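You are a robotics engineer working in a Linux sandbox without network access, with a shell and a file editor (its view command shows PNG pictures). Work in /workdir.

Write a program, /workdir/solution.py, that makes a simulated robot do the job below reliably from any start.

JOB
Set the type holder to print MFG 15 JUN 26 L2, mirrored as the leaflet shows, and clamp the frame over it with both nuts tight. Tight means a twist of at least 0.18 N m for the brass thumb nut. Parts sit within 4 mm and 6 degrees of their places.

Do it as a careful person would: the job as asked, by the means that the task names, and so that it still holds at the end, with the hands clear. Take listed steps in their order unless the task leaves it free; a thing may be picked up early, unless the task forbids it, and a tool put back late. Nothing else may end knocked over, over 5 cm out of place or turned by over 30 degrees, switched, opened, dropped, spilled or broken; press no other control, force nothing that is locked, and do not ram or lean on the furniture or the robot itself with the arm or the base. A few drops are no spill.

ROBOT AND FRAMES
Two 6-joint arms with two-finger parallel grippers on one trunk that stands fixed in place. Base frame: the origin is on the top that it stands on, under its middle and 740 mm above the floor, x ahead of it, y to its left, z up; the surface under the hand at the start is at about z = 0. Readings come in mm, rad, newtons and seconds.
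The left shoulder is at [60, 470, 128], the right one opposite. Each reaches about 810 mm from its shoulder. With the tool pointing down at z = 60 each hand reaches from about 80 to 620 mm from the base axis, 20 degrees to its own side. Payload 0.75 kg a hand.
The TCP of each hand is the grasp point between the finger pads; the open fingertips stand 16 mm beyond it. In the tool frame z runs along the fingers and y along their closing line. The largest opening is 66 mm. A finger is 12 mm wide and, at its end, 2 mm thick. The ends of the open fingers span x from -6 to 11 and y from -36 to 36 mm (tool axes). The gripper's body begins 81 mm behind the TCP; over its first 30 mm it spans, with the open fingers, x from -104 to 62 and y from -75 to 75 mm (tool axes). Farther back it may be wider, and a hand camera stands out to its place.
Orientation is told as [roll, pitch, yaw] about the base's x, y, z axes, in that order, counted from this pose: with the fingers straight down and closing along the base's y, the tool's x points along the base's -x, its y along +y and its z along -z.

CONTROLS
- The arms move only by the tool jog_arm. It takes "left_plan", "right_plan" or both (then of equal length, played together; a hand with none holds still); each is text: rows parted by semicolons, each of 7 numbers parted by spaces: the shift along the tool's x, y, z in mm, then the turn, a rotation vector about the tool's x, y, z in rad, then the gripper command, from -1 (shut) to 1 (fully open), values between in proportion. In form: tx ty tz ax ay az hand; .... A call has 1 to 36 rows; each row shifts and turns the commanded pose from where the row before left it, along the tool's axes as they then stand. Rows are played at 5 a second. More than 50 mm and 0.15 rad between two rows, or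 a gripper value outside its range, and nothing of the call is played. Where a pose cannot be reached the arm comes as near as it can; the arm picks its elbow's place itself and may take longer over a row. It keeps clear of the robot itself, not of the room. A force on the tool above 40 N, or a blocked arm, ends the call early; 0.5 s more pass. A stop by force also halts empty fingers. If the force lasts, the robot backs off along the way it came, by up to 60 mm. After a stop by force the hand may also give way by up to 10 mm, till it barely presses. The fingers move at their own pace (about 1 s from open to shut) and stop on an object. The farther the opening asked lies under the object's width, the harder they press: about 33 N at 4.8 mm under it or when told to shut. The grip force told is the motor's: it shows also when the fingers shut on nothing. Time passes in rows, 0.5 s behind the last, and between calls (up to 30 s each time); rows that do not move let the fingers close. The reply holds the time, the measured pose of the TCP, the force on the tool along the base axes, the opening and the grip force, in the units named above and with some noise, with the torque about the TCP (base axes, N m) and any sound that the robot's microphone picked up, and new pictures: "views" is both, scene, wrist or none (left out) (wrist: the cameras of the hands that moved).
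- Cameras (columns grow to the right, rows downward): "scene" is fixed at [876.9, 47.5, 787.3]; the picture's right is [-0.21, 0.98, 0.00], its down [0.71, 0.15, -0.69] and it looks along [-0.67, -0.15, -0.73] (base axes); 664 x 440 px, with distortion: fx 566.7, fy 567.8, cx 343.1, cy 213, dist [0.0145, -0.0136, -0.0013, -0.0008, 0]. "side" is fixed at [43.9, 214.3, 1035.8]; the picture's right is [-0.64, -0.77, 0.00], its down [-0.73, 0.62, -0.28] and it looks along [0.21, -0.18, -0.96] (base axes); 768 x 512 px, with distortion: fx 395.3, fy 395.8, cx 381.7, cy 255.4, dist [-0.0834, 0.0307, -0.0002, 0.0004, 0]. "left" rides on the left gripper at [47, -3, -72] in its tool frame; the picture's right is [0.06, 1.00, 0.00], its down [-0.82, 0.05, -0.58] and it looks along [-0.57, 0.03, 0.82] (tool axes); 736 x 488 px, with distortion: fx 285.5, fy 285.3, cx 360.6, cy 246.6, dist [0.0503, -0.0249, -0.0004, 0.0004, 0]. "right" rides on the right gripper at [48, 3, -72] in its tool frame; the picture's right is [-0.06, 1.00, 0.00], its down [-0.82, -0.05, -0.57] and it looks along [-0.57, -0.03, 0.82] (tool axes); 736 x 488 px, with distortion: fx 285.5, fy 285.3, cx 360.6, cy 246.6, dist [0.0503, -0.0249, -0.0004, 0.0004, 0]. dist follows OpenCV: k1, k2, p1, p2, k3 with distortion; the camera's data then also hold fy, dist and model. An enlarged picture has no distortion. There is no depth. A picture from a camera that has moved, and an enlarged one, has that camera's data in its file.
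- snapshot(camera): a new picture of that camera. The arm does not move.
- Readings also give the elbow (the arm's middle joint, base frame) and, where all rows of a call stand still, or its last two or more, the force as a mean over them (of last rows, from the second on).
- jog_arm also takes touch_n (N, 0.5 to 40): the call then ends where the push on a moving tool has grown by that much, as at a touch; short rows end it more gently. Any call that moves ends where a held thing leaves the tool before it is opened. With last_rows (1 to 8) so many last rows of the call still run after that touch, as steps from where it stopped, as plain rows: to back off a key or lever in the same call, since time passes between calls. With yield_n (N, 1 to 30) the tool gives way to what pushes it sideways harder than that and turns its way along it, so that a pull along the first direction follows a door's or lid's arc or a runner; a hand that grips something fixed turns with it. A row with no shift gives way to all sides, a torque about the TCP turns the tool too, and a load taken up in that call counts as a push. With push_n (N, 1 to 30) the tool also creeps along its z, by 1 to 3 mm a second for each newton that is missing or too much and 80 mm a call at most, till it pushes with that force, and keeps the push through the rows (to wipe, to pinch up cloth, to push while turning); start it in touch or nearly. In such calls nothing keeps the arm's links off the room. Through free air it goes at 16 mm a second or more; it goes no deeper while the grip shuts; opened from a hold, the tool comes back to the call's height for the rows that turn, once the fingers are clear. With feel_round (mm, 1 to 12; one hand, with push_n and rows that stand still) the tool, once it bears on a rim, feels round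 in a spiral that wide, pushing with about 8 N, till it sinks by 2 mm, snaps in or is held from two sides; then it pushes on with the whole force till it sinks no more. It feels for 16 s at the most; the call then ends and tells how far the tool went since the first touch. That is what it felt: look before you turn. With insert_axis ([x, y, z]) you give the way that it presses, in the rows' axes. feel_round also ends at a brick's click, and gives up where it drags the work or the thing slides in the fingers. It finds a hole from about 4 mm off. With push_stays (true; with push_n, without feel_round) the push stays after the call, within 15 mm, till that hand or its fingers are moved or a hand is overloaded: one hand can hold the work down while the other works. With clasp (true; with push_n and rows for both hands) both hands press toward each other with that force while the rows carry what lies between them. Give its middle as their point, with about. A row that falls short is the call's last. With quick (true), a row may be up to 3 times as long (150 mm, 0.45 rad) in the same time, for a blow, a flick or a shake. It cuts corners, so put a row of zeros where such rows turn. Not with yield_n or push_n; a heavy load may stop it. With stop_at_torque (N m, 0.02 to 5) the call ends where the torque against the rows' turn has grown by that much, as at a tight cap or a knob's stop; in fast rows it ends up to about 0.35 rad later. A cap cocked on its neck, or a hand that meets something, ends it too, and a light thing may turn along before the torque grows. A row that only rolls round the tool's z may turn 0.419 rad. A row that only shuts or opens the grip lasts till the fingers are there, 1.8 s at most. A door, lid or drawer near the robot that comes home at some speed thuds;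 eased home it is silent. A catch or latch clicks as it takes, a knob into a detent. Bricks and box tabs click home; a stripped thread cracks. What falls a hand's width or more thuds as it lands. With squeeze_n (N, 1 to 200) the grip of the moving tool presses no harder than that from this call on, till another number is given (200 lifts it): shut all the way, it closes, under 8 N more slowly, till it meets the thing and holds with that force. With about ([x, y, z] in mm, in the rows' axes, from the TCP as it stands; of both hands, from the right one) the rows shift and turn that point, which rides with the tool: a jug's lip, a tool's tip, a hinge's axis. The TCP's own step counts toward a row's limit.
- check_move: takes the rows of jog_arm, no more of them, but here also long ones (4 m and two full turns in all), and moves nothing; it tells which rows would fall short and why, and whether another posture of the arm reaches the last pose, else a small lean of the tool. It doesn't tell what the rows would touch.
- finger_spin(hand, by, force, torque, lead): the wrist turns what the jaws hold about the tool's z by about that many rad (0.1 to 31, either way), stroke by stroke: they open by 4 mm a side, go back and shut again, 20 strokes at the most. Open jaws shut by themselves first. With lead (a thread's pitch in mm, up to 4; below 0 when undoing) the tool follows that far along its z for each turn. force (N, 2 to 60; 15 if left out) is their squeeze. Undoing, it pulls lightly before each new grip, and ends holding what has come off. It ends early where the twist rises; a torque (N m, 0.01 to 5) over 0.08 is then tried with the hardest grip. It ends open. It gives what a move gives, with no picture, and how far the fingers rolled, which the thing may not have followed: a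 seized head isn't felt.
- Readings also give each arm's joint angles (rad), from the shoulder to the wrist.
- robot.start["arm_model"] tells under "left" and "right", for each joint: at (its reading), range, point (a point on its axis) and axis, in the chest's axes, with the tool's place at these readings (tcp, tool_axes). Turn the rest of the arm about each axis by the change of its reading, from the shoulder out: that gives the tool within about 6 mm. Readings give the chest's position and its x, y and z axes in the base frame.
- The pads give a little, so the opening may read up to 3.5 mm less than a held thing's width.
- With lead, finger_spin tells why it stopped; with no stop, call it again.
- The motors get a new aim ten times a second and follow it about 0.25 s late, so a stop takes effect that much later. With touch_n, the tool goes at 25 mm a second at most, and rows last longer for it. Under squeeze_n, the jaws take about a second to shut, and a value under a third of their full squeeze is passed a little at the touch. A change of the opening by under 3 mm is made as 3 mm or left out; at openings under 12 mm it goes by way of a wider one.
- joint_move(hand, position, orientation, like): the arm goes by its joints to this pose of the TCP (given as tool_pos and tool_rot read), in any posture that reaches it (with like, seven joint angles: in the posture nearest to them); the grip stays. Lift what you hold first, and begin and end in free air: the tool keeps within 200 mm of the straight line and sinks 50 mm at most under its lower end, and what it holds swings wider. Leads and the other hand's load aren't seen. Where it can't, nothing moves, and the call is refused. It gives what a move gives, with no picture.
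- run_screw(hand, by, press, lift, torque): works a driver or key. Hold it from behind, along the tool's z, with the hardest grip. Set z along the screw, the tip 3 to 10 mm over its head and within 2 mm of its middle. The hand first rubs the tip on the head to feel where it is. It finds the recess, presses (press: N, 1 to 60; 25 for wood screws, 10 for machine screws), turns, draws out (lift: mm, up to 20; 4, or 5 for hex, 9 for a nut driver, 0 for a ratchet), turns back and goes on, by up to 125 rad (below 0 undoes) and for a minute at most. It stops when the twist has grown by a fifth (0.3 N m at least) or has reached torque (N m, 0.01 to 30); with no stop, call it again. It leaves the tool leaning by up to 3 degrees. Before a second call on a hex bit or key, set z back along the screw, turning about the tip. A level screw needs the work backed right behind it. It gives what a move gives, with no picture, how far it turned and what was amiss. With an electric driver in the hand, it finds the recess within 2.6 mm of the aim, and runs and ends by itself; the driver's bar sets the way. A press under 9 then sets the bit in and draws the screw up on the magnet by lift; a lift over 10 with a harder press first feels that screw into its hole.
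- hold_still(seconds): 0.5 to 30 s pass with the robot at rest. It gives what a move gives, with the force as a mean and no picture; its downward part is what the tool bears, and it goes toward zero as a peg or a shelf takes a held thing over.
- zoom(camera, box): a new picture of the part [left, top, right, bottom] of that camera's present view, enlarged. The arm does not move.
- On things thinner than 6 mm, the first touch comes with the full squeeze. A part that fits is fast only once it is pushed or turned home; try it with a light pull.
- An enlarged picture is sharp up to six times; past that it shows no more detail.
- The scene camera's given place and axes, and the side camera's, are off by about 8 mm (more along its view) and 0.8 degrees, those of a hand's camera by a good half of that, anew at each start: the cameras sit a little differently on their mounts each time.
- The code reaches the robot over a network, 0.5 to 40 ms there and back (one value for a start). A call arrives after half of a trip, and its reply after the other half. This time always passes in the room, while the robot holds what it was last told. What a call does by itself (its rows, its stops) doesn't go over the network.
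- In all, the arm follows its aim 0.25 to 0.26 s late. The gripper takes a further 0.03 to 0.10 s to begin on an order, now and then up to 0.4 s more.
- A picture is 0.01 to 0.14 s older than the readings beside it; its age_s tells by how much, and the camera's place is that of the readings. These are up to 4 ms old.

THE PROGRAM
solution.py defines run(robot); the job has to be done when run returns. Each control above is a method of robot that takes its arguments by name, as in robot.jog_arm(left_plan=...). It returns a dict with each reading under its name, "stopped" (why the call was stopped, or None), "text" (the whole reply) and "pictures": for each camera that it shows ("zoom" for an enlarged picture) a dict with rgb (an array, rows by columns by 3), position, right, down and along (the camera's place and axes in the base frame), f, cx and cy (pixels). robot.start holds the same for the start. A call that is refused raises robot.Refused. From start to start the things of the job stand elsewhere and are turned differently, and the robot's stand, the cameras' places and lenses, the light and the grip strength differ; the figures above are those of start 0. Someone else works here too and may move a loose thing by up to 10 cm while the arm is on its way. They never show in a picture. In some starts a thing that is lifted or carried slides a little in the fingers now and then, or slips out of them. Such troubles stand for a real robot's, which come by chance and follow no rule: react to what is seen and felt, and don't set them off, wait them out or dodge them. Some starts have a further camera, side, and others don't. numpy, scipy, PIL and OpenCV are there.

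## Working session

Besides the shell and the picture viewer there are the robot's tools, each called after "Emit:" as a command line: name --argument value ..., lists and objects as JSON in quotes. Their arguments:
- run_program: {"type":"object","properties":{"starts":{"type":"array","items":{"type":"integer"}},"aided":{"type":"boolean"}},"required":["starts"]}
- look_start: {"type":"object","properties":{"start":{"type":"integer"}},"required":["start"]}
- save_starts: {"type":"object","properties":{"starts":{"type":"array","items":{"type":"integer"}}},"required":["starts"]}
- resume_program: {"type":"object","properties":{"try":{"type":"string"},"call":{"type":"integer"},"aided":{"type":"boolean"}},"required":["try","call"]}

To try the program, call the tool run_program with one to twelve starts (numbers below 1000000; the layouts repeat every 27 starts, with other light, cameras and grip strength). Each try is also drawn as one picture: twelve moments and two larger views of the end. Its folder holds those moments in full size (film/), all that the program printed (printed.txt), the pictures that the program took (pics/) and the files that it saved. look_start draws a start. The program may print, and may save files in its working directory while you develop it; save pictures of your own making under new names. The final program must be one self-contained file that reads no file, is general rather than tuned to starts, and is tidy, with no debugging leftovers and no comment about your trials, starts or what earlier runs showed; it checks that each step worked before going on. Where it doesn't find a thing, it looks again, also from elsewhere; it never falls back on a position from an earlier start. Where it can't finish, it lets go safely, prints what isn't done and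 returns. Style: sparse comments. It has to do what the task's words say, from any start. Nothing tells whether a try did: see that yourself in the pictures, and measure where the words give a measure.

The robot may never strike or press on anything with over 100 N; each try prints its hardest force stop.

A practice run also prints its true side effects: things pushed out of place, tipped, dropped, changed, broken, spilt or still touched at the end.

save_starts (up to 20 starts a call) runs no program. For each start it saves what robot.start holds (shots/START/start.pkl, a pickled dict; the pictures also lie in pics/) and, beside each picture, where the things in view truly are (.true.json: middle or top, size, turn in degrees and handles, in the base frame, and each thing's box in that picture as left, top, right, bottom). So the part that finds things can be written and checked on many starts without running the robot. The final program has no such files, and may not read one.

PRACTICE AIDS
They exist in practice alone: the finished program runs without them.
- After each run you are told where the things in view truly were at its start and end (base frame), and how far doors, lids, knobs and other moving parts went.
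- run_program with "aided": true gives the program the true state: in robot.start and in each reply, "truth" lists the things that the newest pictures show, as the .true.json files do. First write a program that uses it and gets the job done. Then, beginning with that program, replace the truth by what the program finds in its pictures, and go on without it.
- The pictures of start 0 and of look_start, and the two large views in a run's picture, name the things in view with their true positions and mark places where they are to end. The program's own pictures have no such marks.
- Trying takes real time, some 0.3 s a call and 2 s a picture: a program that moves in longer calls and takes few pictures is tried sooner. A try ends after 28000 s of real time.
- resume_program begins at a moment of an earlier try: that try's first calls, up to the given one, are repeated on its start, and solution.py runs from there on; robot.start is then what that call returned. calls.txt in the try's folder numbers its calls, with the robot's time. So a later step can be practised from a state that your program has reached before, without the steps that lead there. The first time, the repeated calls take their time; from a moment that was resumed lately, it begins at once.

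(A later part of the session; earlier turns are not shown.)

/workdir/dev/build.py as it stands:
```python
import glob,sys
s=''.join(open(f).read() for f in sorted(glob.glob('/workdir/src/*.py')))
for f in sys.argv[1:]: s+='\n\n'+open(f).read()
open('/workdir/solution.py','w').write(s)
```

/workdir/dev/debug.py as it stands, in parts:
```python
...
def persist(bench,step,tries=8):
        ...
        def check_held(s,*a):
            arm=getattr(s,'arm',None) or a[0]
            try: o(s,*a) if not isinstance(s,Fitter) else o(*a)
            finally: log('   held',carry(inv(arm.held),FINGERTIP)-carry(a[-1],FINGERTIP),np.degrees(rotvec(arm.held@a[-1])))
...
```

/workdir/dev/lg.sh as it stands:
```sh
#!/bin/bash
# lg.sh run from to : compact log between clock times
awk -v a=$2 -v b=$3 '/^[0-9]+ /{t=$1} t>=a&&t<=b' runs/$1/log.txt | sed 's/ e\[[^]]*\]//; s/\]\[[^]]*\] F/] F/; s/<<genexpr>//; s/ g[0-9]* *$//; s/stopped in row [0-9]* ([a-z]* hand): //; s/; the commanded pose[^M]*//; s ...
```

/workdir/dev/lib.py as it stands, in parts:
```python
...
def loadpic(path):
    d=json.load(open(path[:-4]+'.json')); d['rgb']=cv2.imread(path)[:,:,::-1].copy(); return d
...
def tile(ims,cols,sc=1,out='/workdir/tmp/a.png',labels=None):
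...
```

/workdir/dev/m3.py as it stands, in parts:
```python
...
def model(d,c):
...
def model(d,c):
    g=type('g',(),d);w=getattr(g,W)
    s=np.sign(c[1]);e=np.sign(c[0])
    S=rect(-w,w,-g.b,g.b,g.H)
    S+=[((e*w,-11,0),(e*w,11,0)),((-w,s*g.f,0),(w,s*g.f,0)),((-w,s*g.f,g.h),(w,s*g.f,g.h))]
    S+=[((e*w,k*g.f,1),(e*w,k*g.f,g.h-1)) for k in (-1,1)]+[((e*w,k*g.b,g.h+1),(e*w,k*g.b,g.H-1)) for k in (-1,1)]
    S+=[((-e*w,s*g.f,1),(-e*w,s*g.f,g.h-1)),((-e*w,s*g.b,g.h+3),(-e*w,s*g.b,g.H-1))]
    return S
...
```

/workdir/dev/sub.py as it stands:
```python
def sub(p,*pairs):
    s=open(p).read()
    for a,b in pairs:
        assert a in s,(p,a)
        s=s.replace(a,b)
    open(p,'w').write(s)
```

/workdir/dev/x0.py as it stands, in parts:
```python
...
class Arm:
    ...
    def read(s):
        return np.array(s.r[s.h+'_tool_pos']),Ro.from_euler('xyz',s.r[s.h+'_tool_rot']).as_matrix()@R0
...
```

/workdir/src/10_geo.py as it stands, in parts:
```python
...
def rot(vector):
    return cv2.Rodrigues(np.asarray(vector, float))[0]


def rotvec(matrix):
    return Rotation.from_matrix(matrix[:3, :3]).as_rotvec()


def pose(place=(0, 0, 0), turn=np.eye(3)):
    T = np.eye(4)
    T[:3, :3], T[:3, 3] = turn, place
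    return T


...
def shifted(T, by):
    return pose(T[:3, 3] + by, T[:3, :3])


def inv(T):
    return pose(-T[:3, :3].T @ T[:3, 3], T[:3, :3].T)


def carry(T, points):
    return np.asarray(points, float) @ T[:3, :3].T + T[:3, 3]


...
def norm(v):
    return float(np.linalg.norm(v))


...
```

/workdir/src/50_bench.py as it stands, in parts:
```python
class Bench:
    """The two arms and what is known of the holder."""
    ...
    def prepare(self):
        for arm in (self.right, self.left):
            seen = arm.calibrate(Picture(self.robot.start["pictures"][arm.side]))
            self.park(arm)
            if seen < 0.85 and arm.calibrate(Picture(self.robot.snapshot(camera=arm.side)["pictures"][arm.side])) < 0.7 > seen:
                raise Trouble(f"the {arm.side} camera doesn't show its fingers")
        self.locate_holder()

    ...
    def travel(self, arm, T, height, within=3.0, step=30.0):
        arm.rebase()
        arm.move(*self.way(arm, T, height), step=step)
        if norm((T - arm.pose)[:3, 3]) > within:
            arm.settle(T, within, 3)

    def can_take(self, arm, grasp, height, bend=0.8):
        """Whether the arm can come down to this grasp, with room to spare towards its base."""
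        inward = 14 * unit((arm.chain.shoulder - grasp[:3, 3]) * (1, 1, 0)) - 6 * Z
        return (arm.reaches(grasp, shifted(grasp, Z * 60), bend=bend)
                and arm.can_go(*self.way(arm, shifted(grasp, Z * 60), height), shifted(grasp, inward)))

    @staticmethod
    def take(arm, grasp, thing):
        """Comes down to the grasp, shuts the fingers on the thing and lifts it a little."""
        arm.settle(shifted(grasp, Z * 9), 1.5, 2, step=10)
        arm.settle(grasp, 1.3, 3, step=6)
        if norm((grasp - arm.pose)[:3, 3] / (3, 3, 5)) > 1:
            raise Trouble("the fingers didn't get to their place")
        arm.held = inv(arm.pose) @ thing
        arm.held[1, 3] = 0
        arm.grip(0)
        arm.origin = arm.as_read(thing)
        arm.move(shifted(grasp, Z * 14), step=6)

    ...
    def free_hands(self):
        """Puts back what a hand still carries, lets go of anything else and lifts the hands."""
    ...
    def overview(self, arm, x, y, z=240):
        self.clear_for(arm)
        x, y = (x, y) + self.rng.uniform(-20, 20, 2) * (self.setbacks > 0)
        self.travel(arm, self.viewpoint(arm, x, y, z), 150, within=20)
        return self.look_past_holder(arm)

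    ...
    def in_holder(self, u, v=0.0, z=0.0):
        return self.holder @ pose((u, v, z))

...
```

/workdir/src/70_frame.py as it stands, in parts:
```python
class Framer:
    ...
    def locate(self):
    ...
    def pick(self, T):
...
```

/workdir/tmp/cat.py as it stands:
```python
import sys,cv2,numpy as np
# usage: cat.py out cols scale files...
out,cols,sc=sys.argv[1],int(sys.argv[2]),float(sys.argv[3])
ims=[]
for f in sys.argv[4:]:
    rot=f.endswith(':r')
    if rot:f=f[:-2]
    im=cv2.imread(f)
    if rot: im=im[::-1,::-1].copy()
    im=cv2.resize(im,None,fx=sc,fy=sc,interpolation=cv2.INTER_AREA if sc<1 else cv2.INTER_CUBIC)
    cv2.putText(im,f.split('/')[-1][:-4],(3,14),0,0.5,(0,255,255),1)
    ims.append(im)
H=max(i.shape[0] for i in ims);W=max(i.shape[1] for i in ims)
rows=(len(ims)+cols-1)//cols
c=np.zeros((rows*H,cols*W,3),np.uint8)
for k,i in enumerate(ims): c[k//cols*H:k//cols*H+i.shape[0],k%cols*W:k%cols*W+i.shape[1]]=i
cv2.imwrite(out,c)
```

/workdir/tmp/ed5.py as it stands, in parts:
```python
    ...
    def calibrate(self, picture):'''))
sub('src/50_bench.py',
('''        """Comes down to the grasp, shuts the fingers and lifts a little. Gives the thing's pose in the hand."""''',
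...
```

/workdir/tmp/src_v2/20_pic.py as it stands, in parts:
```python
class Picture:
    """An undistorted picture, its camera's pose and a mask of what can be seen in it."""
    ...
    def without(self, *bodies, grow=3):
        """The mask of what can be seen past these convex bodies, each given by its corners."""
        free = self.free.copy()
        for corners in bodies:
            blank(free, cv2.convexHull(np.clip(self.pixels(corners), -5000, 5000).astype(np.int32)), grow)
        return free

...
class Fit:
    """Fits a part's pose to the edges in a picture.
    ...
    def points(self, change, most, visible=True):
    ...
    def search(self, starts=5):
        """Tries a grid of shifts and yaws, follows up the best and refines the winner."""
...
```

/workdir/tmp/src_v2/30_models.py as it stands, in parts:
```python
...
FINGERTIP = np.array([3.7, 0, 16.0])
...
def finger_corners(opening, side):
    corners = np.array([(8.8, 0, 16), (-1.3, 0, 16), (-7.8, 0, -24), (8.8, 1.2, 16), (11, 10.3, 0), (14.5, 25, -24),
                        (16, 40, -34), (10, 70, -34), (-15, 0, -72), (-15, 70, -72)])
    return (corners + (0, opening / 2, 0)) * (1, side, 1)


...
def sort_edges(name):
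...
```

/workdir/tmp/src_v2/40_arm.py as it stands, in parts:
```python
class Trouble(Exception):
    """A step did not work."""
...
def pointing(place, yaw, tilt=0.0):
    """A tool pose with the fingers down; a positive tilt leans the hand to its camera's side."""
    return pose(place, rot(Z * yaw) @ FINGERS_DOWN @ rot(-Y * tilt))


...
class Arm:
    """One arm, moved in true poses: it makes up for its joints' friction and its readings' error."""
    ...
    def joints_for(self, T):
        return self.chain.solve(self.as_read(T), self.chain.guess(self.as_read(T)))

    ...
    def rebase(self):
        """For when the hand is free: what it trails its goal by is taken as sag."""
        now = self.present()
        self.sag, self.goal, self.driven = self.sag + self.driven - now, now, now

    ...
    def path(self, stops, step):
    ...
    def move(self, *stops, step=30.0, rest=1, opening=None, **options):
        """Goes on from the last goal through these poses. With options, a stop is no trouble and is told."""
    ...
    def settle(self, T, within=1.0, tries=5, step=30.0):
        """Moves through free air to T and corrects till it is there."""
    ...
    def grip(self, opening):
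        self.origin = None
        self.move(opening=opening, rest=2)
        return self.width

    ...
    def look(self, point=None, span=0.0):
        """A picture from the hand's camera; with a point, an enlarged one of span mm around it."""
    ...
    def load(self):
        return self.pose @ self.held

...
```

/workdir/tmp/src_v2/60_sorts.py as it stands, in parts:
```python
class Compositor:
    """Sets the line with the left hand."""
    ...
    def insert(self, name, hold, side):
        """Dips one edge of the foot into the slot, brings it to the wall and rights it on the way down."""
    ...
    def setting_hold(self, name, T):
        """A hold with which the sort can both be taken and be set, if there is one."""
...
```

Emit:
resume_program --try "023_start3" --call 251

```text
start 3: the program ran to its end; ended at 576 s after 242 calls; force stops 1, the hardest at 48 N; side effects: none; picture: runs/035_start3/film.png
truly, at the start (base frame, mm): mfg type middle [346.0, 297.0, 19.0], turned -97.0 degrees; figure one type middle [228.0, 253.0, 19.0], turned -97.0 degrees; figure five type middle [276.0, 188.0, 19.0], turned -97.0 degrees; june type middle [297.0, 361.0, 19.0], turned -97.0 degrees; figure two type middle [242.0, 368.0, 19.0], turned -97.0 degrees; figure six type middle [332.0, 181.0, 19.0], turned -97.0 degrees; letter l type middle [290.0, 303.0, 19.0], turned -97.0 degrees; figure two type middle [339.0, 239.0, 19.0], turned -97.0 degrees; clamp frame middle [311.0, -349.0, 17.0], turned -59.0 degrees; brass thumb nut middle [339.0, -58.0, 6.0], turned 25.0 degrees; brass thumb nut middle [341.0, -112.0, 6.0], turned 76.0 degrees; figure three type middle [353.0, 354.0, 19.0], turned -97.0 degrees; july type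 middle [283.0, 246.0, 19.0], turned -97.0 degrees; leaflet middle [552.0, 34.0, 133.0], turned -92.0 degrees; type case middle [287.0, 275.0, 6.0], turned -97.0 degrees; figure seven type middle [235.0, 310.0, 19.0], turned -97.0 degrees
truly, at the end (base frame, mm): mfg type middle [285.0, -60.0, 39.0], turned -91.0 degrees; figure one type middle [285.0, -35.0, 39.0], turned -90.0 degrees; figure five type middle [285.0, -21.0, 39.0], turned -90.0 degrees; june type middle [285.0, 4.0, 39.0], turned -90.0 degrees; figure two type middle [285.0, 29.0, 39.0], turned -90.0 degrees; figure six type middle [285.0, 43.0, 39.0], turned -90.0 degrees; letter l type middle [285.0, 57.0, 39.0], turned -90.0 degrees; figure two type middle [285.0, 72.0, 39.0], turned -88.0 degrees; clamp frame middle [329.0, -4.0, 13.0], turned -90.0 degrees; brass thumb nut middle [344.0, -58.0, 6.0], turned 21.0 degrees; brass thumb nut middle [341.0, -112.0, 6.0], turned 76.0 degrees; figure seven type middle [235.0, 310.0, 19.0], turned -97.0 degrees; july type middle [283.0, 246.0, 19.0], turned -97.0 degrees; type case middle [287.0, 275.0, 6.0], turned -97.0 degrees; figure three type middle [353.0, 354.0, 19.0], turned -97.0 degrees; exp type middle [221.0, 195.0, 19.0], turned -97.0 degrees
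got True then drop (140, -30, 70, 0, -0.1)
347 settle<take  the force on the tool passed its limit  [ 229. -144.   21.]
347  the right hand: stopped in row 2 (right hand): the force on 
378  the frame isn't in the fingers
got True then drop (345, 22, 65, 0, 0.5)
got True then drop (300, 0, 70, 0, 0.3)
got True then drop (1.3, 1.5, 23, 0.2, 0)
508  the frame wasn't found
526  the frame wasn't found
543  the frame wasn't found
558  the frame is out of reach
576  the frame wasn't found
got False then drop (2.3, 0, 16, 0, 0)
```

```bash
cd /workdir && dev/lg.sh 035_start3 334 400 120 | grep -v "^ fit.*sight\|read_line\|best_frame\|find_bar" | head -50
```

```text
335 r travel<overview at[190.6 -242.8 260.8] miss[0.6 -2.8 0.8] F[-1.2 -4.6 -4.8] w66.1
340 r travel<pick at[235.5 -143.9 94.4] miss[1.1 0.5 -0.2] F[0.2 0.1 3. ] w53.9
 fit59 pick<get s0.72 n210 d[-4. -2. -5.3][6.1 1. -0.3] H:[131.1 -55.4 -30.2] [10.3 1.6 7.5]
 fit60 pick<get s0.68 n199 d[-0.8 -0.2 -3.4][-3.8 1. 0.1] H:[134.1 -54. -28.1] [-11. 0.2 7.8]
 fit61 pick<get s0.77 n278 d[-3. -2.9 -3.9][-2.8 1. -0.4] H:[132.1 -55.4 -29.3] [12.9 1.9 7.5]
341 r travel<pick at[231.9 -142.8 89.2] miss[0.9 -0.9 -0.7] F[3.3 7.7 -1.3] w53.9
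342 r settle<pick at[230.6 -141.5 43.2] miss[-0.4 0.4 3.3] F[0.9 0.2 3.4] w53.9
343 r settle<pick at[230.5 -142.1 39.5] miss[-0.5 -0.2 -0.4] F[-0.1 -0.1 3. ] w53.9
 fit62 pick<get s0.88 n264 d[1.3 -1.6 1.4][-0. 0.6 0.1] H:[133.6 -57.1 -28.4] [12.8 2.5 7.7]
344 r settle<take at[229.9 -144.7 24.3] miss[0.6 -1.2 -0.4] F[-0.2 -0.4 4.1] w53.9
346 r settle<take at[229.7 -143.9 20.7] miss[0.4 -0.4 5. ] F[-4.1 -4.3 18.8] w53.9
346 r settle<take at[229.4 -143.6 20.9] miss[0.1 -0.1 5.2] F[-3.8 -8.8 34.1] w54.2
!! the right hand: the force on the tool passed its limit at 48 N (the readings are from after the stop)
347 r settle<take at[229.4 -143.6 21.1] miss[0. 0. -0.] F[0.5 -0.1 3.2] w54.2 g0 STOP the force on the tool passed its l
!!! the right hand: the force on the tool passed its limit at 48 N (the readings are from after the stop)
349 l free_hands<persist at[246.2 330.3 244. ] miss[-3.8 0.3 4. ] F[-1.6 0.3 -1.7] w35.7 g0
352 r rise<free_hands at[229.3 -144.7 126.8] miss[-0.1 -1.1 -3.2] F[1.2 1.7 -5. ] w53.9 g0
## get 
356 r travel<above_holder at[286.7 -40.3 188.6] miss[-1.2 0.7 -1.4] F[-5. -8.1 -3.5] w53.9 g0
on holder None
361 r travel<overview at[292.8 -302.8 261.3] miss[-1.4 -2. 1.3] F[4.7 6.2 3.3] w53.9 g0
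364 r travel<overview at[192.5 -222. 260.4] miss[0.8 0.6 0.4] F[-1.3 -5.8 -4.8] w53.9 g0
368 r travel<pick at[232.8 -142.3 94.6] miss[-1.7 1.6 0.5] F[0.8 0.6 2.6] w53.9 g0
 fit80 pick<get s0.71 n208 d[-3.8 -1.9 -5.6][4.5 0.6 -0.3] H:[130.6 -55.1 -31.1] [8.6 1.7 7.5]
 fit81 pick<get s0.67 n197 d[-0.2 -0.4 -2.6][-3.1 0.4 -0.1] H:[134.1 -53.9 -27.9] [-10.3 0.3 7.8]
 fit82 pick<get s0.74 n217 d[-0.9 -2.4 -2.1][-1.2 0.5 -0.4] H:[133.6 -55. -28.1] [14.4 2.1 7.5]
369 r travel<pick at[233.7 -141.2 87.3] miss[1.8 -0.8 -1. ] F[4.1 8.4 -1.6] w53.9 g0
370 r settle<pick at[232.4 -139.5 39.5] miss[0.5 0.9 1.2] F[1.2 0.4 2.8] w53.9 g0
 fit83 pick<get s0.73 n218 d[1.6 -0.5 2. ][0.2 0.5 -0. ] H:[132.3 -55.8 -29.2] [8.8 2.2 7.6]
372 r settle<take at[231.7 -142.3 24.1] miss[0.4 -0.1 0. ] F[-0.1 -0.2 3.1] w53.9 g0
373 r settle<take at[230.2 -141.2 18.6] miss[-1.1 1. 3.5] F[-2.3 -0.7 13.2] w53.9 g0
374 r settle<take at[230.3 -141.3 18.8] miss[-1. 0.9 3.7] F[-2.4 -3. 21.3] w54.6 g1
375 r settle<take at[230.5 -141.3 18.8] miss[-0.8 0.9 3.7] F[-7.8 -13.8 22.2] w54.9 g3
376 r take<pick at[211.4 -140.7 15. ] miss[-19.9 1.5 -0.1] F[-18.8 -11.8 27.9] w10.1 g33
378 r take<pick at[211.9 -141.3 16.1] miss[-19.4 0.9 -13. ] F[-12. -1.2 -9.5] w10.1 g33
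!! the frame isn't in the fingers
 held [18.8 -0. 4.1] [-0.1 0.4 -0.1]
!!! the frame isn't in the fingers
383 r travel<put_down at[333.8 -372. 48.6] miss[10.7 -12.5 1.6] F[-0.2 1. 2. ] w10.1 g33
384 r settle<travel at[323. -360.7 47.6] miss[-0.1 -1.2 0.6] F[-1.1 -0.8 -0.2] w10.1 g33
385 r lower<put_down at[323.5 -359.1 44.2] miss[0.5 1.6 1.6] F[1.5 -1.3 2.5] w10.1 g33
386 r lower<put_down at[323. -359. 38.3] miss[0. 1.7 0.7] F[1.3 0.2 2.4] w10.1 g33
387 r lower<put_down at[323.2 -358.6 33.8] miss[0.2 2.1 1.2] F[0.3 -0.6 3.3] w10.1 g33
388 r lower<put_down at[323.3 -358.5 31.2] miss[0.3 2.2 3.6] F[-1.6 -1.5 15.1] w10.1 g33
389 r lower<put_down at[324. -358.1 30.4] miss[1. 2.6 7.8] F[-5.9 -2.6 23.7] w10.1 g33
391 r lower<put_down at[322.7 -358.8 30.7] miss[-0.3 1.9 1.3] F[-0.5 -1.1 -5.6] w10.1 g34
392 r put_down<free_hands at[322.7 -358.3 31. ] miss[-0.3 2.4 1.6] F[-0.7 0.6 -3.3] w53.5 g0
394 r rise<put_down at[321.8 -359.5 79. ] miss[-0.9 -1.2 -2. ] F[1.2 1.3 -4.6] w53.5 g0
396 r rise<free_hands at[320.5 -360.3 130.7] miss[-1.3 -0.8 0.7] F[0.9 0.5 -5.3] w53.5 g0
## get 
```

```bash
cd /workdir && python3 - <<'EOF'
import sys; sys.path.insert(0,'dev')
from sub import sub
sub('src/50_bench.py',
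('''        arm.settle(grasp, 1.3, 3, step=6)
        if norm((grasp - arm.pose)[:3, 3] / (3, 3, 5)) > 1:
            raise Trouble("the fingers didn't get to their place")
''','''        arm.rebase()
        unloaded = max(arm.force[2], 3)
        for _ in range(3):
            arm.settle(grasp, 1.3, 1, step=6)
            short = (arm.pose - grasp)[2, 3]
            if short > 1.3 and arm.force[2] > unloaded + 7:
                arm.move(shifted(grasp, Z * short), step=3)
                break
        if norm((grasp - arm.pose)[:3, 3] / (3, 3, 7)) > 1:
            raise Trouble("the fingers didn't get to their place")
'''))
sub('src/50_bench.py',('        arm.rebase()\n        unloaded','        unloaded'))
EOF
ls runs/030_start10/pics | sed -n '540,600p' | grep png | tr '\n' ' '; grep -n "" runs/030_start10/calls.txt | sed -n '1,3p'; awk '$0 ~ / 4[3-6][0-9]\./' runs/030_start10/calls.txt | head -30 | cut -c1-100
```

```text
1:1 3.8 s jog_arm
2:2 6.5 s jog_arm
3:3 6.5 s snapshot
356 430.3 s jog_arm
357 431.6 s jog_arm
358 431.7 s zoom
359 433.7 s jog_arm
360 434.6 s jog_arm
361 436.1 s jog_arm
362 437.9 s jog_arm
363 443.4 s jog_arm
364 443.4 s snapshot
365 443.6 s snapshot
366 443.8 s zoom
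367 446.0 s jog_arm
368 446.0 s snapshot
369 446.2 s zoom
370 446.4 s zoom
371 446.7 s check_move
372 452.8 s jog_arm
373 452.9 s zoom
374 454.1 s jog_arm
375 455.1 s jog_arm
376 455.1 s zoom
377 456.3 s jog_arm
378 457.2 s jog_arm
379 458.4 s jog_arm
380 459.7 s jog_arm
381 461.0 s jog_arm
382 461.0 s zoom
383 464.3 s jog_arm
384 464.3 s zoom
385 464.4 s snapshot
```

```bash
cd /workdir && R=runs/030_start10/pics; ls $R | grep zoom.png | awk -F_ '$1>=255 && $1<=292' | tr '\n' ' '; python3 - <<'EOF'
import json,glob
for p in sorted(glob.glob('/workdir/runs/030_start10/pics/*_zoom.json')):
    n=int(p.split('/')[-1][:3])
    if 250<=n<=300: d=json.load(open(p));print(n,[round(v) for v in d['position']],round(d['f']))
EOF
```

```text
260_zoom.png 263_zoom.png 266_zoom.png 269_zoom.png 270_zoom.png 273_zoom.png 274_zoom.png 275_zoom.png 279_zoom.png 281_zoom.png 287_zoom.png 289_zoom.png 260 [285, 116, 161] 1047
263 [114, 247, 287] 733
266 [248, 248, 286] 684
269 [56, 294, 287] 690
270 [56, 294, 287] 1010
273 [178, 347, 287] 663
274 [178, 347, 287] 589
275 [178, 347, 287] 786
279 [263, 257, 159] 519
281 [262, 248, 124] 933
287 [261, 249, 113] 798
289 [297, 133, 164] 799
```

```bash
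cd /workdir && R=runs/030_start10/pics; python3 - <<'EOF'
import json,glob
for p in sorted(glob.glob('/workdir/runs/030_start10/pics/*_zoom.json')):
    n=int(p.split('/')[-1][:3])
    if 385<=n<=450: d=json.load(open(p));print(n,[round(v) for v in d['position']],round(d['f']),end='; ')
EOF
```

```text
385 [240, -52, 315] 1400; 388 [429, -141, 163] 521; 390 [423, -140, 114] 614; 398 [422, -136, 101] 502; 406 [209, -112, 202] 912; 409 [248, -52, 312] 1365; 410 [248, -52, 312] 1351; 414 [395, -109, 161] 519; 417 [394, -105, 112] 606; 423 [396, -105, 102] 509; 425 [306, -127, 191] 504; 429 [315, -123, 156] 816; 442 [312, -121, 190] 504; 446 [316, -120, 157] 826; 
```

```bash
cd /workdir && R=runs/030_start10/pics; python3 tmp/cat.py tmp/a.png 3 0.6 $R/388_zoom.png $R/390_zoom.png $R/398_zoom.png $R/414_zoom.png $R/417_zoom.png $R/423_zoom.png $R/385_zoom.png $R/409_zoom.png $R/410_zoom.png
```

```text
(no output)
```

View /workdir/tmp/a.png

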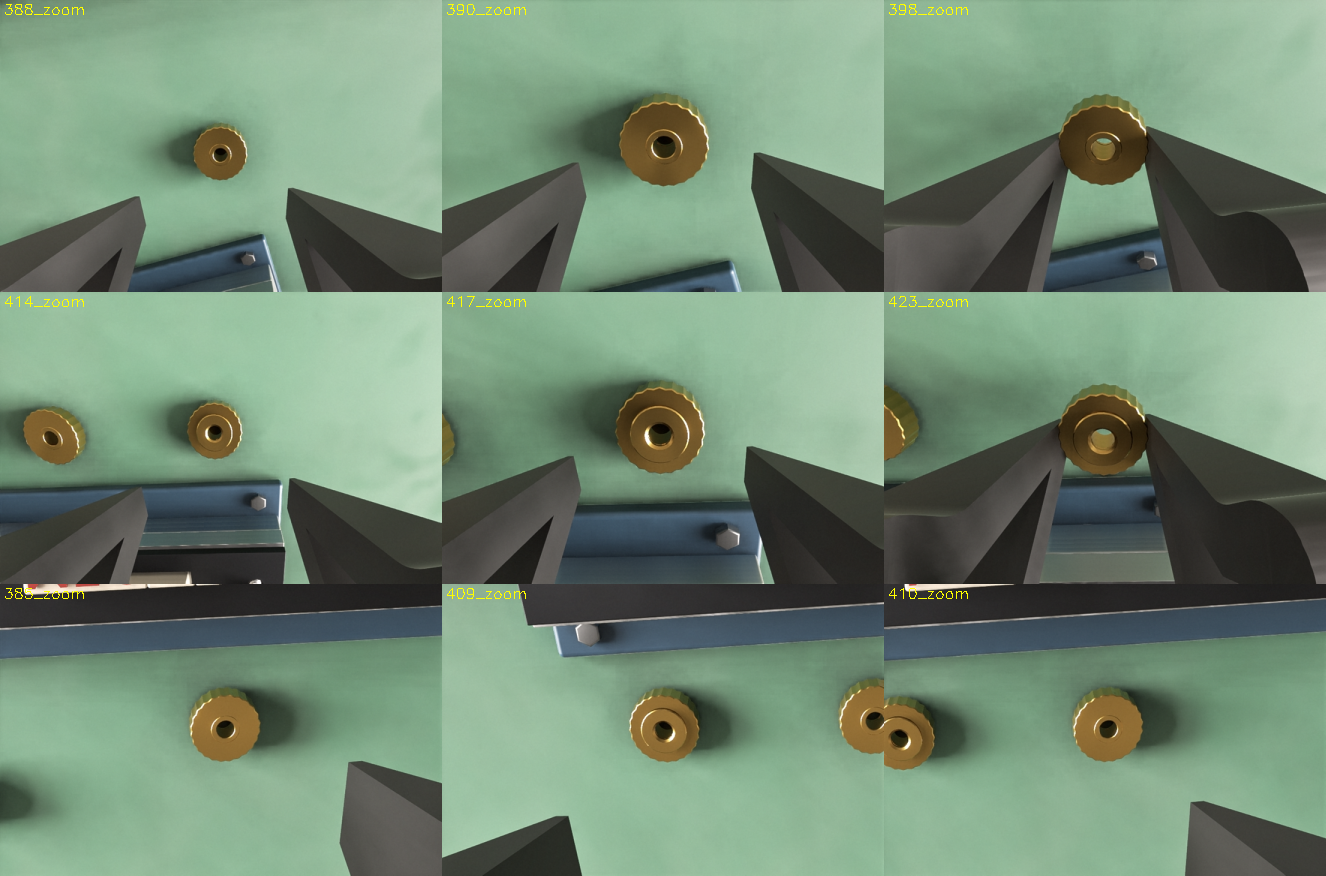

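```bash
cd /workdir && cat > dev/w4.py <<'EOF'
exec(open('/workdir/dev/lib.py').read())
class R: pass
r=R();r.start=pickle.load(open('shots/3/start.pkl','rb'))
L,Rr=Arm(r,'left'),Arm(r,'right')
print(L.chain.low,L.chain.high)
for arm,sg in((L,1),(Rr,-1)):
  for x,z in((230,200),(280,200),(280,260),(200,260)):
    out=[]
    for spin in np.arange(8)*np.pi/4:
        arm.goal=arm.joints_for(Bench.PARKS[arm.side])
        T=pose((x,sg*13,z),rot(-X*sg*np.pi/2))@pointing((0,0,0),spin)
        try:
            p=np.array(arm.path([T@pose(-Z*80),T],30));out.append(f'{np.degrees(spin):.0f}:p{p[:,4].min():.2f} r{p[-1,3]:.1f} w{p[-1,5]:.1f} d{abs(np.diff(p,axis=0)).max():.2f}')
        except OutOfReach: out.append(f'{np.degrees(spin):.0f}:-')
    print(arm.side,x,z,T[:3,2].round(1),' | '.join(out))
EOF
python3 dev/w4.py
cat > dev/d1.py <<'EOF'
def run(robot):
    b=Bench(robot);b.prepare();c=Compositor(b);arm=b.left;rng=np.random.default_rng(int(os.getcwd().split('start')[1]))
    for k,name in enumerate(['MFG','1','5','JUN','2','6','L','JUL']):
        def step():
            arm.opening=36;T=c.locate(name);hold=c.setting_hold(name,T)
            if hold is None: return
            c.pick(name,T,hold)
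            p=arm.pose[:3,3]
            if k%2: p=np.r_[(p[:2]+b.holder[:2,3]+(-120,100))/2,0]
            G=pose((p[0],p[1],rng.uniform(70,100)),rot(np.r_[rng.uniform(-.45,.45,2),0])@arm.pose[:3,:3])
            b.travel(arm,G,70,20);arm.grip(30);arm.grip(40)
            b.overview(arm,p[0]-20,p[1],220);arm.look(np.array([p[0],p[1],10]),170);c.known=[]
        persist(b,step,1)
    for v in c.VIEWS[:4]:
        pic=b.overview(arm,*v,220)
        for dx in(-80,40):
            for dy in(-90,90): arm.look(np.array([v[0]+dx,v[1]+dy,10]),170)
EOF
python3 dev/build.py dev/d1.py dev/debug.py
```

```text
[-3.05 -1.82  0.03 -3.05 -1.83 -3.05] [3.05 1.22 3.11 3.05 2.2  3.05]
left 230 200 [ 0. -1. -0.] 0:p0.95 r2.4 w-1.1 d0.26 | 45:p0.96 r2.4 w-0.3 d0.23 | 90:p0.96 r2.4 w0.5 d0.19 | 135:p0.96 r2.4 w1.3 d0.16 | 180:p0.96 r2.4 w2.1 d0.13 | 225:- | 270:p0.59 r2.4 w-2.7 d0.39 | 315:p0.79 r2.4 w-1.9 d0.30
left 280 200 [ 0. -1. -0.] 0:p0.99 r2.3 w-1.0 d0.22 | 45:p0.99 r2.3 w-0.2 d0.20 | 90:p0.99 r2.3 w0.6 d0.17 | 135:p0.99 r2.3 w1.4 d0.14 | 180:p0.99 r2.3 w2.2 d0.11 | 225:- | 270:p0.67 r2.3 w-2.5 d0.34 | 315:p0.87 r2.3 w-1.8 d0.26
left 280 260 [ 0. -1. -0.] 0:p0.88 r2.1 w-0.8 d0.22 | 45:p0.88 r2.1 w0.0 d0.19 | 90:p0.88 r2.1 w0.8 d0.15 | 135:p0.88 r2.1 w1.6 d0.12 | 180:p0.88 r2.1 w2.4 d0.12 | 225:- | 270:p0.72 r2.1 w-2.3 d0.29 | 315:p0.88 r2.1 w-1.6 d0.24
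left 200 260 [ 0. -1. -0.] 0:p0.76 r2.4 w-1.0 d0.28 | 45:p0.76 r2.4 w-0.2 d0.24 | 90:p0.76 r2.4 w0.6 d0.19 | 135:p0.76 r2.4 w1.4 d0.15 | 180:p0.76 r2.4 w2.2 d0.14 | 225:- | 270:p0.56 r2.4 w-2.5 d0.38 | 315:p0.73 r2.4 w-1.8 d0.31
right 230 200 [ 0.  1. -0.] 0:p0.96 r2.4 w-1.1 d0.26 | 45:p0.80 r2.4 w-1.9 d0.30 | 90:p0.60 r2.4 w-2.7 d0.38 | 135:- | 180:p0.96 r2.4 w2.1 d0.13 | 225:p0.96 r2.4 w1.3 d0.16 | 270:p0.96 r2.4 w0.5 d0.19 | 315:p0.96 r2.4 w-0.3 d0.23
right 280 200 [ 0.  1. -0.] 0:p0.99 r2.3 w-1.0 d0.22 | 45:p0.88 r2.3 w-1.8 d0.26 | 90:p0.68 r2.3 w-2.5 d0.33 | 135:- | 180:p0.99 r2.3 w2.2 d0.11 | 225:p0.99 r2.3 w1.4 d0.14 | 270:p0.99 r2.3 w0.6 d0.17 | 315:p0.99 r2.3 w-0.2 d0.20
right 280 260 [ 0.  1. -0.] 0:p0.88 r2.1 w-0.8 d0.22 | 45:p0.88 r2.1 w-1.6 d0.24 | 90:p0.73 r2.1 w-2.3 d0.29 | 135:- | 180:p0.88 r2.1 w2.4 d0.12 | 225:p0.88 r2.1 w1.6 d0.12 | 270:p0.88 r2.1 w0.8 d0.15 | 315:p0.88 r2.1 w0.0 d0.19
right 200 260 [ 0.  1. -0.] 0:p0.76 r2.4 w-1.0 d0.28 | 45:p0.74 r2.4 w-1.8 d0.31 | 90:p0.57 r2.4 w-2.5 d0.38 | 135:- | 180:p0.76 r2.4 w2.2 d0.14 | 225:p0.76 r2.4 w1.4 d0.15 | 270:p0.76 r2.4 w0.6 d0.19 | 315:p0.76 r2.4 w-0.2 d0.24
```

Emit:
run_program --starts '[3,8]'

```text
start 3: the program ran to its end; ended at 226 s after 274 calls; force stops 0; side effects: none; picture: runs/036_start3/film.png
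truly, at the start (base frame, mm): mfg type middle [346.0, 297.0, 19.0], turned -97.0 degrees; figure one type middle [228.0, 253.0, 19.0], turned -97.0 degrees; figure five type middle [276.0, 188.0, 19.0], turned -97.0 degrees; june type middle [297.0, 361.0, 19.0], turned -97.0 degrees; figure two type middle [242.0, 368.0, 19.0], turned -97.0 degrees; figure six type middle [332.0, 181.0, 19.0], turned -97.0 degrees; letter l type middle [290.0, 303.0, 19.0], turned -97.0 degrees; figure two type middle [339.0, 239.0, 19.0], turned -97.0 degrees; clamp frame middle [311.0, -349.0, 17.0], turned -59.0 degrees; brass thumb nut middle [339.0, -58.0, 6.0], turned 25.0 degrees; brass thumb nut middle [341.0, -112.0, 6.0], turned 76.0 degrees; figure three type middle [353.0, 354.0, 19.0], turned -97.0 degrees; july type middle [283.0, 246.0, 19.0], turned -97.0 degrees; leaflet middle [552.0, 34.0, 133.0], turned -92.0 degrees; type case middle [287.0, 275.0, 6.0], turned -97.0 degrees; figure seven type middle [235.0, 310.0, 19.0], turned -97.0 degrees
truly, at the end (base frame, mm): mfg type middle [335.0, 288.0, 19.0], turned -94.0 degrees; figure one type middle [199.0, 182.0, 11.0], turned 136.0 degrees; figure five type middle [265.0, 168.0, 11.0], turned 26.0 degrees; june type middle [232.0, 242.0, 22.0], turned -157.0 degrees; figure two type middle [231.0, 371.0, 19.0], turned -96.0 degrees; figure six type middle [226.0, 92.0, 10.0], turned -116.0 degrees; letter l type middle [304.0, 324.0, 11.0], turned -157.0 degrees; figure two type middle [339.0, 239.0, 19.0], turned -97.0 degrees; clamp frame middle [311.0, -349.0, 17.0], turned -59.0 degrees; brass thumb nut middle [339.0, -58.0, 6.0], turned 25.0 degrees; brass thumb nut middle [341.0, -112.0, 6.0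], turned 76.0 degrees; figure seven type middle [235.0, 310.0, 19.0], turned -97.0 degrees; type case middle [287.0, 275.0, 6.0], turned -97.0 degrees; figure three type middle [353.0, 354.0, 19.0], turned -97.0 degrees; frame rest middle [311.0, -349.0, 7.0], turned -59.0 degrees; exp type middle [221.0, 196.0, 19.0], turned -97.0 degrees

start 8: the program ran to its end; ended at 191 s after 211 calls; force stops 0; side effects: none; picture: runs/036_start8/film.png
truly, at the start (base frame, mm): mfg type middle [224.0, 245.0, 19.0], turned -94.0 degrees; figure one type middle [108.0, 195.0, 19.0], turned -94.0 degrees; figure five type middle [160.0, 133.0, 19.0], turned -94.0 degrees; june type middle [172.0, 306.0, 19.0], turned -94.0 degrees; figure two type middle [116.0, 310.0, 19.0], turned -94.0 degrees; figure six type middle [215.0, 129.0, 19.0], turned -94.0 degrees; letter l type middle [168.0, 249.0, 19.0], turned -94.0 degrees; figure two type middle [219.0, 187.0, 19.0], turned -94.0 degrees; clamp frame middle [268.0, -306.0, 17.0], turned -120.0 degrees; brass thumb nut middle [154.0, 1.0, 6.0], turned -175.0 degrees; brass thumb nut middle [357.0, -94.0, 6.0], turned -69.0 degrees; leaflet middle [529.0, 22.0, 133.0], turned -93.0 degrees; july type middle [164.0, 191.0, 19.0], turned -94.0 degrees; exp type middle [104.0, 137.0, 19.0], turned -94.0 degrees; figure three type middle [228.0, 303.0, 19.0], turned -94.0 degrees; type case middle [166.0, 220.0, 6.0], turned -94.0 degrees
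truly, at the end (base frame, mm): mfg type middle [227.0, 268.0, 19.0], turned -91.0 degrees; figure one type middle [108.0, 198.0, 19.0], turned -95.0 degrees; figure five type middle [148.0, 111.0, 11.0], turned 61.0 degrees; june type middle [166.0, 137.0, 22.0], turned 76.0 degrees; figure two type middle [116.0, 309.0, 19.0], turned -94.0 degrees; figure six type middle [112.0, 27.0, 7.0], turned 125.0 degrees; letter l type middle [175.0, 249.0, 19.0], turned -94.0 degrees; figure two type middle [220.0, 186.0, 19.0], turned -94.0 degrees; clamp frame middle [268.0, -306.0, 17.0], turned -120.0 degrees; brass thumb nut middle [154.0, -1.0, 6.0], turned -180.0 degrees; brass thumb nut middle [357.0, -94.0, 6.0], turned -69.0 degrees; figure three type middle [228.0, 302.0, 19.0], turned -94.0 degrees; frame rest middle [268.0, -306.0, 7.0], turned -120.0 degrees; figure seven type middle [112.0, 252.0, 19.0], turned -94.0 degrees; type case middle [166.0, 219.0, 6.0], turned -94.0 degrees; exp type middle [104.0, 136.0, 19.0], turned -94.0 degrees
52  1 has slid in the fingers
149  L has slid in the fingers
```

```bash
cd /workdir && grep -h -B2 "   held" runs/036_start8/log.txt runs/036_start3/log.txt | grep "held\|fit" | cut -c1-110 | head -32; for s in 3 8; do R=runs/036_start$s/pics; ls $R/*left.png | tail -4; done > tmp/l.txt; python3 tmp/cat.py tmp/a.png 2 0.9 $(sed -n '1p;2p;5p;7p' tmp/l.txt)
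```

```text
   fit15 fit<measure_load s0.68 n269 d[0.9 0.6 1.1][-0.5 -0.9 -0.5] e[0.1 0.  0. ] H:[-303.1  -13.7  -20.6] [-
   held [-0.4 -0.5 -1.1] [ 0.7 -0.9  0.2]
   fit24 fit<measure_load s0.71 n99 d[2.4 0.5 0.3][-0.4 -4.   0.4] e[0.3 0.1 0.2] H:[-245.6 -126.3  -19.6] [-0
   held [-7.2 -0.3  4.9] [ 0.3 -2.6 -0.5]
   fit33 fit<measure_load s0.74 n120 d[-0.1  0.5 -0.1][-0.4  0.3 -0.3] e[0.2 0.  0.1] H:[-190.   -76.4  -18.6]
   held [-0.9 -0.5  0.6] [0.5 0.6 0.1]
   fit42 fit<measure_load s0.63 n215 d[1.5 0.5 1. ][-0.2  0.1 -0.3] e[0.1 0.  0.1] H:[-368.1  -60.8  -20.6] [ 
   held [-1.2 -0.5 -0.2] [0.3 0.1 0.2]
   fit51 fit<measure_load s0.70 n110 d[0.6 0.5 0.5][-0.4 -0.1 -0.4] e[0.2 0.1 0.1] H:[-186.1  -18.9  -19. ] [ 
   held [-1.2 -0.5 -0.7] [ 0.6 -0.1  0.2]
   fit60 fit<measure_load s0.65 n108 d[ 0.4  0.6 -0.5][-0.   0.2  0.2] e[0.2 0.  0.1] H:[-308.9  -65.9  -20.1]
   held [-5.4 -0.7  2.7] [ 0.3 10.7 -0.3]
   fit69 fit<measure_load s0.71 n213 d[ 0.2  0.5 -0.4][-0.6 -0.7 -0.8] e[0.1 0.  0. ] H:[-247.8  -70.8  -18.7]
   held [-0.7 -0.5 -0.2] [ 1.  -0.7  0.4]
   fit15 fit<measure_load s0.63 n276 d[ 1.4  0.3 -0. ][-0.2  0.2 -0.6] e[0.1 0.  0.1] H:[-294.7   53.5  -19.1]
   held [-1.9 -0.3 -0.3] [0.4 0.2 0.5]
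   fit24 fit<measure_load s0.80 n112 d[1.7 0.4 0.7][ 0.  -0.7 -0.3] e[0.2 0.1 0.1] H:[-250.8  -61.3  -19.1] [ 
   held [-4.9 -0.4 -1. ] [-0.2  8.3  0.2]
   fit33 fit<measure_load s0.78 n122 d[1.1 0.4 1.3][-0.4 -0.4 -0.3] e[0.2 0.  0.1] H:[-189.9  -13.3  -19.4] [-
   held [-1.1 -0.3 -0.2] [ 0.5 -0.4  0.2]
   fit42 fit<measure_load s0.63 n237 d[1.6 0.4 0.9][ 0.3 -0.6  0.2] e[0.1 0.  0.1] H:[-356.1    4.8  -19. ] [ 
   held [-1.8 -0.4 -1.7] [-0.3 -0.6 -0.1]
   fit51 fit<measure_load s0.81 n130 d[1.5 0.4 1.9][ 0.2 -0.2  0.1] e[0.2 0.  0.1] H:[-364.2  -50.5  -17.4] [ 
   held [-1.7 -0.4 -2. ] [-0.2 -0.2  0. ]
   fit60 fit<measure_load s0.79 n131 d[0.8 0.4 0.3][-0.2 -0.1 -0. ] e[0.1 0.  0.1] H:[-182.9   42.6  -19. ] [-
   held [ 0.8 -0.4  0.7] [ 0.2 -0.1 -0. ]
   fit69 fit<measure_load s0.69 n108 d[-0.4  0.3  1.6][-0.1 -2.  -0.2] e[0.3 0.  0.2] H:[-301.3   -0.1  -18.2]
   held [-0.6 -0.3 -1.3] [ 0.1 -2.   0.1]
   fit78 fit<measure_load s0.66 n222 d[2.1 0.3 0.8][ 0.1 -0.3 -0.1] e[0.1 0.  0.1] H:[-244.6   -7.4  -19.1] [-
   held [-2.  -0.3 -1. ] [-0.1 -0.3  0.1]
```

View /workdir/tmp/a.png

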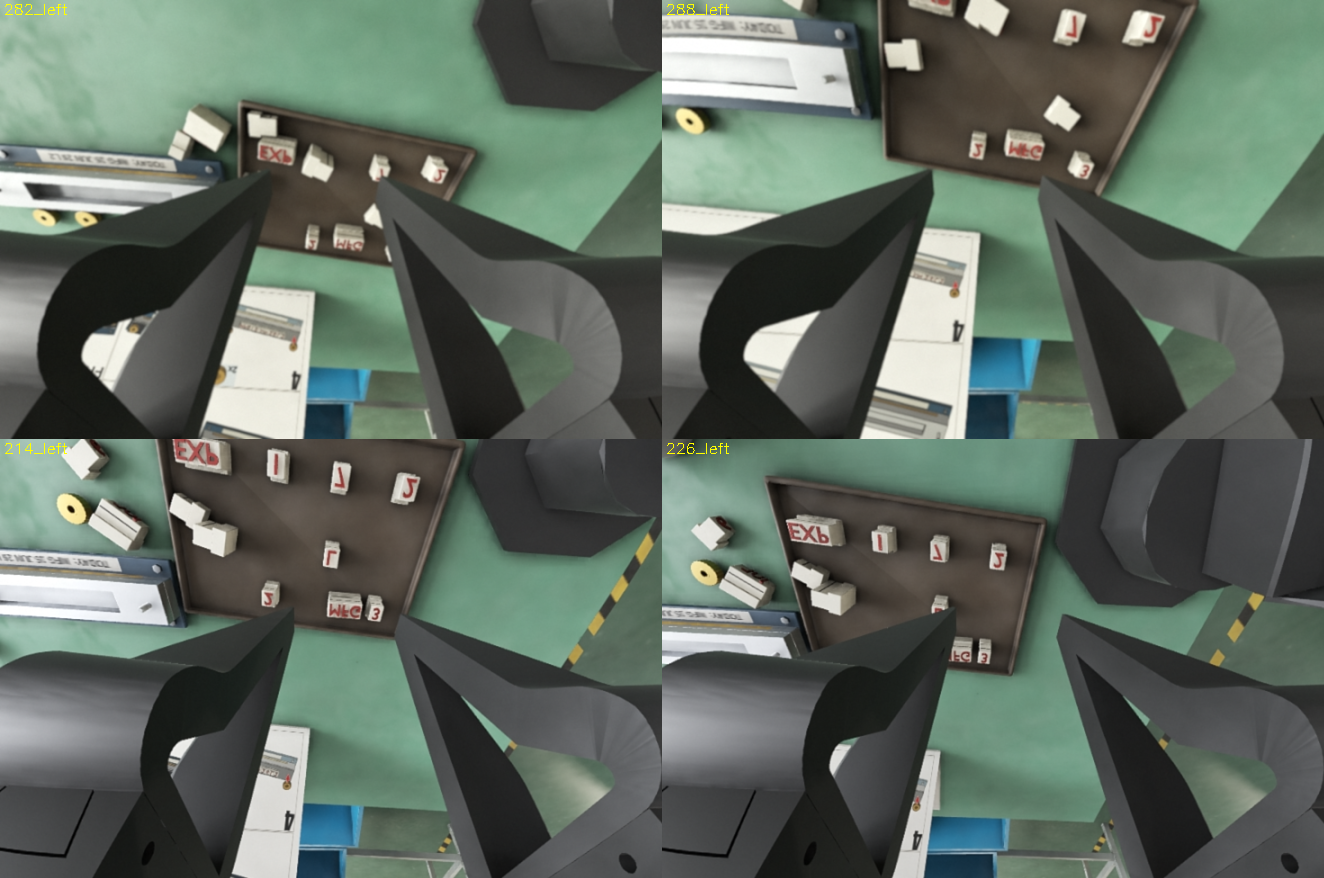

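```bash
cd /workdir && cat > dev/w5.py <<'EOF'
exec(open('/workdir/dev/lib.py').read())
import re
ims=[];lab=[]
for r,k,name in(('036_start8',1,'1'),('036_start8',5,'L'),('036_start3',1,'1')):
    holder,row,arms=pickle.load(open(f'runs/{r}/state0.pkl','rb'));mount=arms[0][2]
    zs=[]
    for p in sorted(glob.glob(f'runs/{r}/pics/*_zoom.png')):
        d=json.load(open(p[:-4]+'.json'))
        if 760<d['f']<840 and d['position'][2]<135: zs.append(p)
    p=zs[k];pic=Picture(loadpic(p),mount);tilt=min((0.2,0.3,0.1,0.4,0),key=lambda t:abs(np.arccos(-(pic.told@inv(mount))[2,2])-t))
    pic.free=pic.without(*(finger_corners(16,s) for s in(-1,1)),grow=int(pic.K[0,0]/90))
    hold=Compositor.hold(name,tilt);held=inv(hold);res=[]
    for slide,swing in[(0,0)]+list(product((1,5),(-.2,0,.2))):
        f=Fit(pic,sort_edges(name),pose(FINGERTIP+slide*Z,rot(Y*swing))@pose(-FINGERTIP)@held,[2,1,2,.015,.08,.015],(0,0,24)).search(3)
        print(r,name,tilt,slide,swing,f'{f.score:.2f} {f.count}',(carry(inv(f.pose),FINGERTIP)-carry(hold,FINGERTIP)).round(1),np.degrees(rotvec(f.pose@hold)).round(1));res.append(f)
    for f in(res[0],max(res,key=lambda f:f.score)):
        im=pic.rgb[:,:,::-1].copy()
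        for q in f.points(f.change,600)[1]: cv2.circle(im,(int(q[0]*16),int(q[1]*16)),16,(255,0,255),-1,cv2.LINE_AA,4)
        ims.append(im[60:430,220:520]);lab.append(f'{name} {f.score:.2f}')
tile(ims,6,0.85,labels=lab)
EOF
python3 dev/w5.py
```

```text
036_start8 1 0.4 0 0 0.69 103 [-1.1 -0.4  0.2] [0.5 8.8 0.3]
036_start8 1 0.4 1 -0.2 0.58 91 [ 2.9 -0.3  2. ] [ -0.  -13.8   0.4]
036_start8 1 0.4 1 0 0.70 104 [-1.1 -0.4  0.2] [0.4 8.9 0.3]
036_start8 1 0.4 1 0.2 0.71 106 [-1.4 -0.4  0.3] [0.2 9.3 0.4]
036_start8 1 0.4 5 -0.2 0.55 83 [ 1.4 -1.   4.1] [ -0.1 -12.3   0.3]
036_start8 1 0.4 5 0 0.65 102 [ 0.9 -0.3  1.4] [ 0.1 -4.3  0.4]
036_start8 1 0.4 5 0.2 0.63 91 [-3.2 -0.5  0.9] [ 0.5 12.1 -0.7]Traceback (most recent call last):
  File "/workdir/dev/w5.py", line 10, in <module>
    p=zs[k];pic=Picture(loadpic(p),mount);tilt=min((0.2,0.3,0.1,0.4,0),key=lambda t:abs(np.arccos(-(pic.told@inv(mount))[2,2])-t))
      ~~^^^
IndexError: list index out of range
```

View /workdir/tmp/a.png

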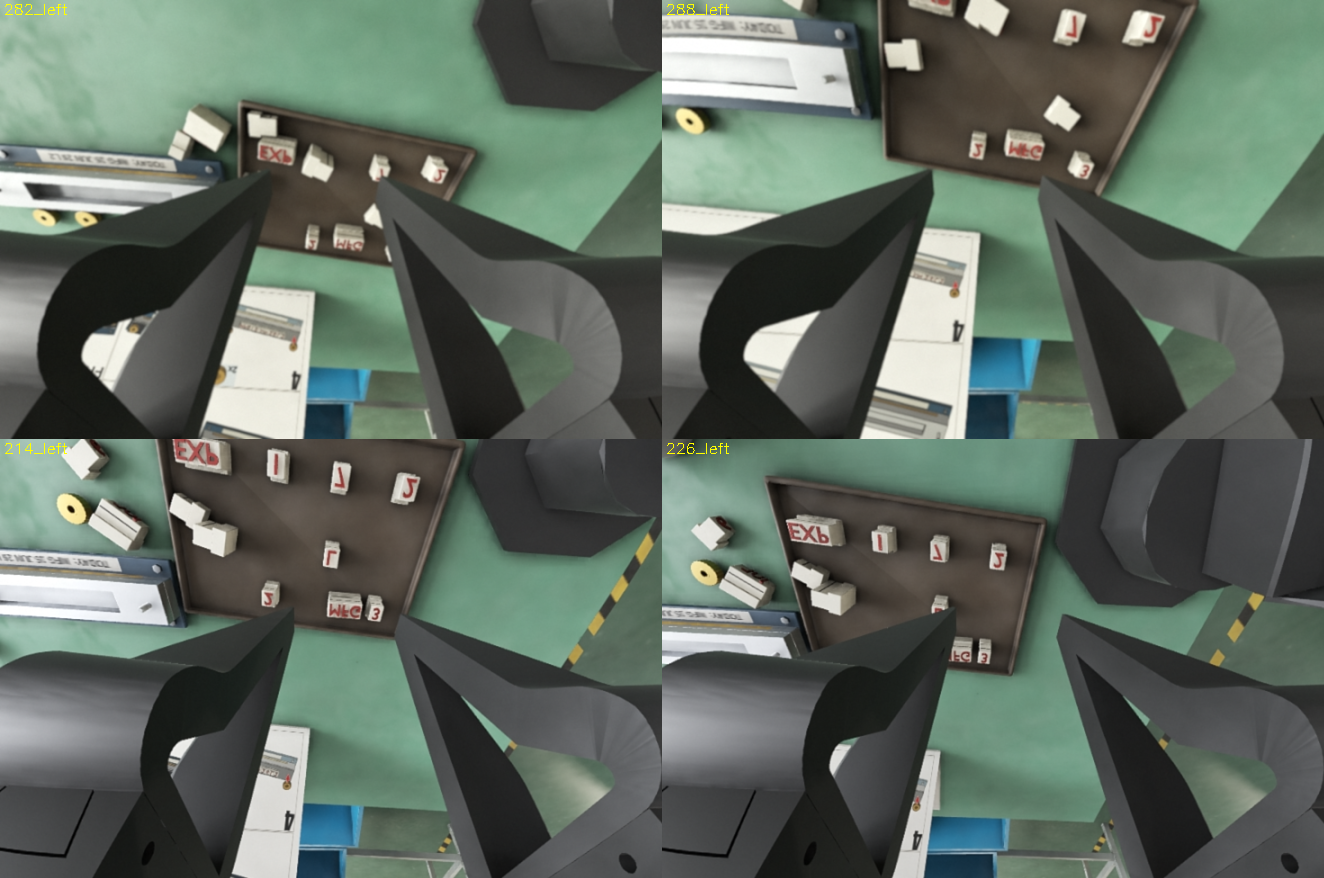

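```bash
cd /workdir && cat >> dev/debug.py <<'EOF'
_ml=Arm.measure_load;_mn=[0]
def _measure_load(self,picture,model,spread,pivot=(0,0,0)):
    name=model.__closure__[0].cell_contents if model.__closure__ else model.__name__
    before=self.held.copy();s=_ml(self,picture,model,spread,pivot);_mn[0]+=1
    pickle.dump(dict(rgb=picture.rgb,K=picture.K,free=picture.free,camera=inv(self.pose)@picture.camera,name=name,before=before,after=self.held,spread=spread,pivot=pivot,down=self.pose[2,:3]),open(f'ov/load{_mn[0]:03d}.pkl','wb'))
    return s
Arm.measure_load=_measure_load
EOF
cat > dev/d2.py <<'EOF'
def run(robot):
    b=Bench(robot);b.prepare();c=Compositor(b);arm=b.left
    for k,name in enumerate(['1','L','5','2','6','1','L','MFG']):
        def step():
            arm.opening=36;T=c.locate(name);hold=c.setting_hold(name,T)
            if hold is None: return
            try:
                c.pick(name,T,hold)
                b.travel(arm,b.in_holder(-20,3,34)@inv(arm.held),100,8,step=25);c.check_held(name,hold)
            finally: b.free_hands()
        persist(b,step,1)
EOF
python3 dev/build.py dev/d2.py dev/debug.py
```

```text
(no output)
```

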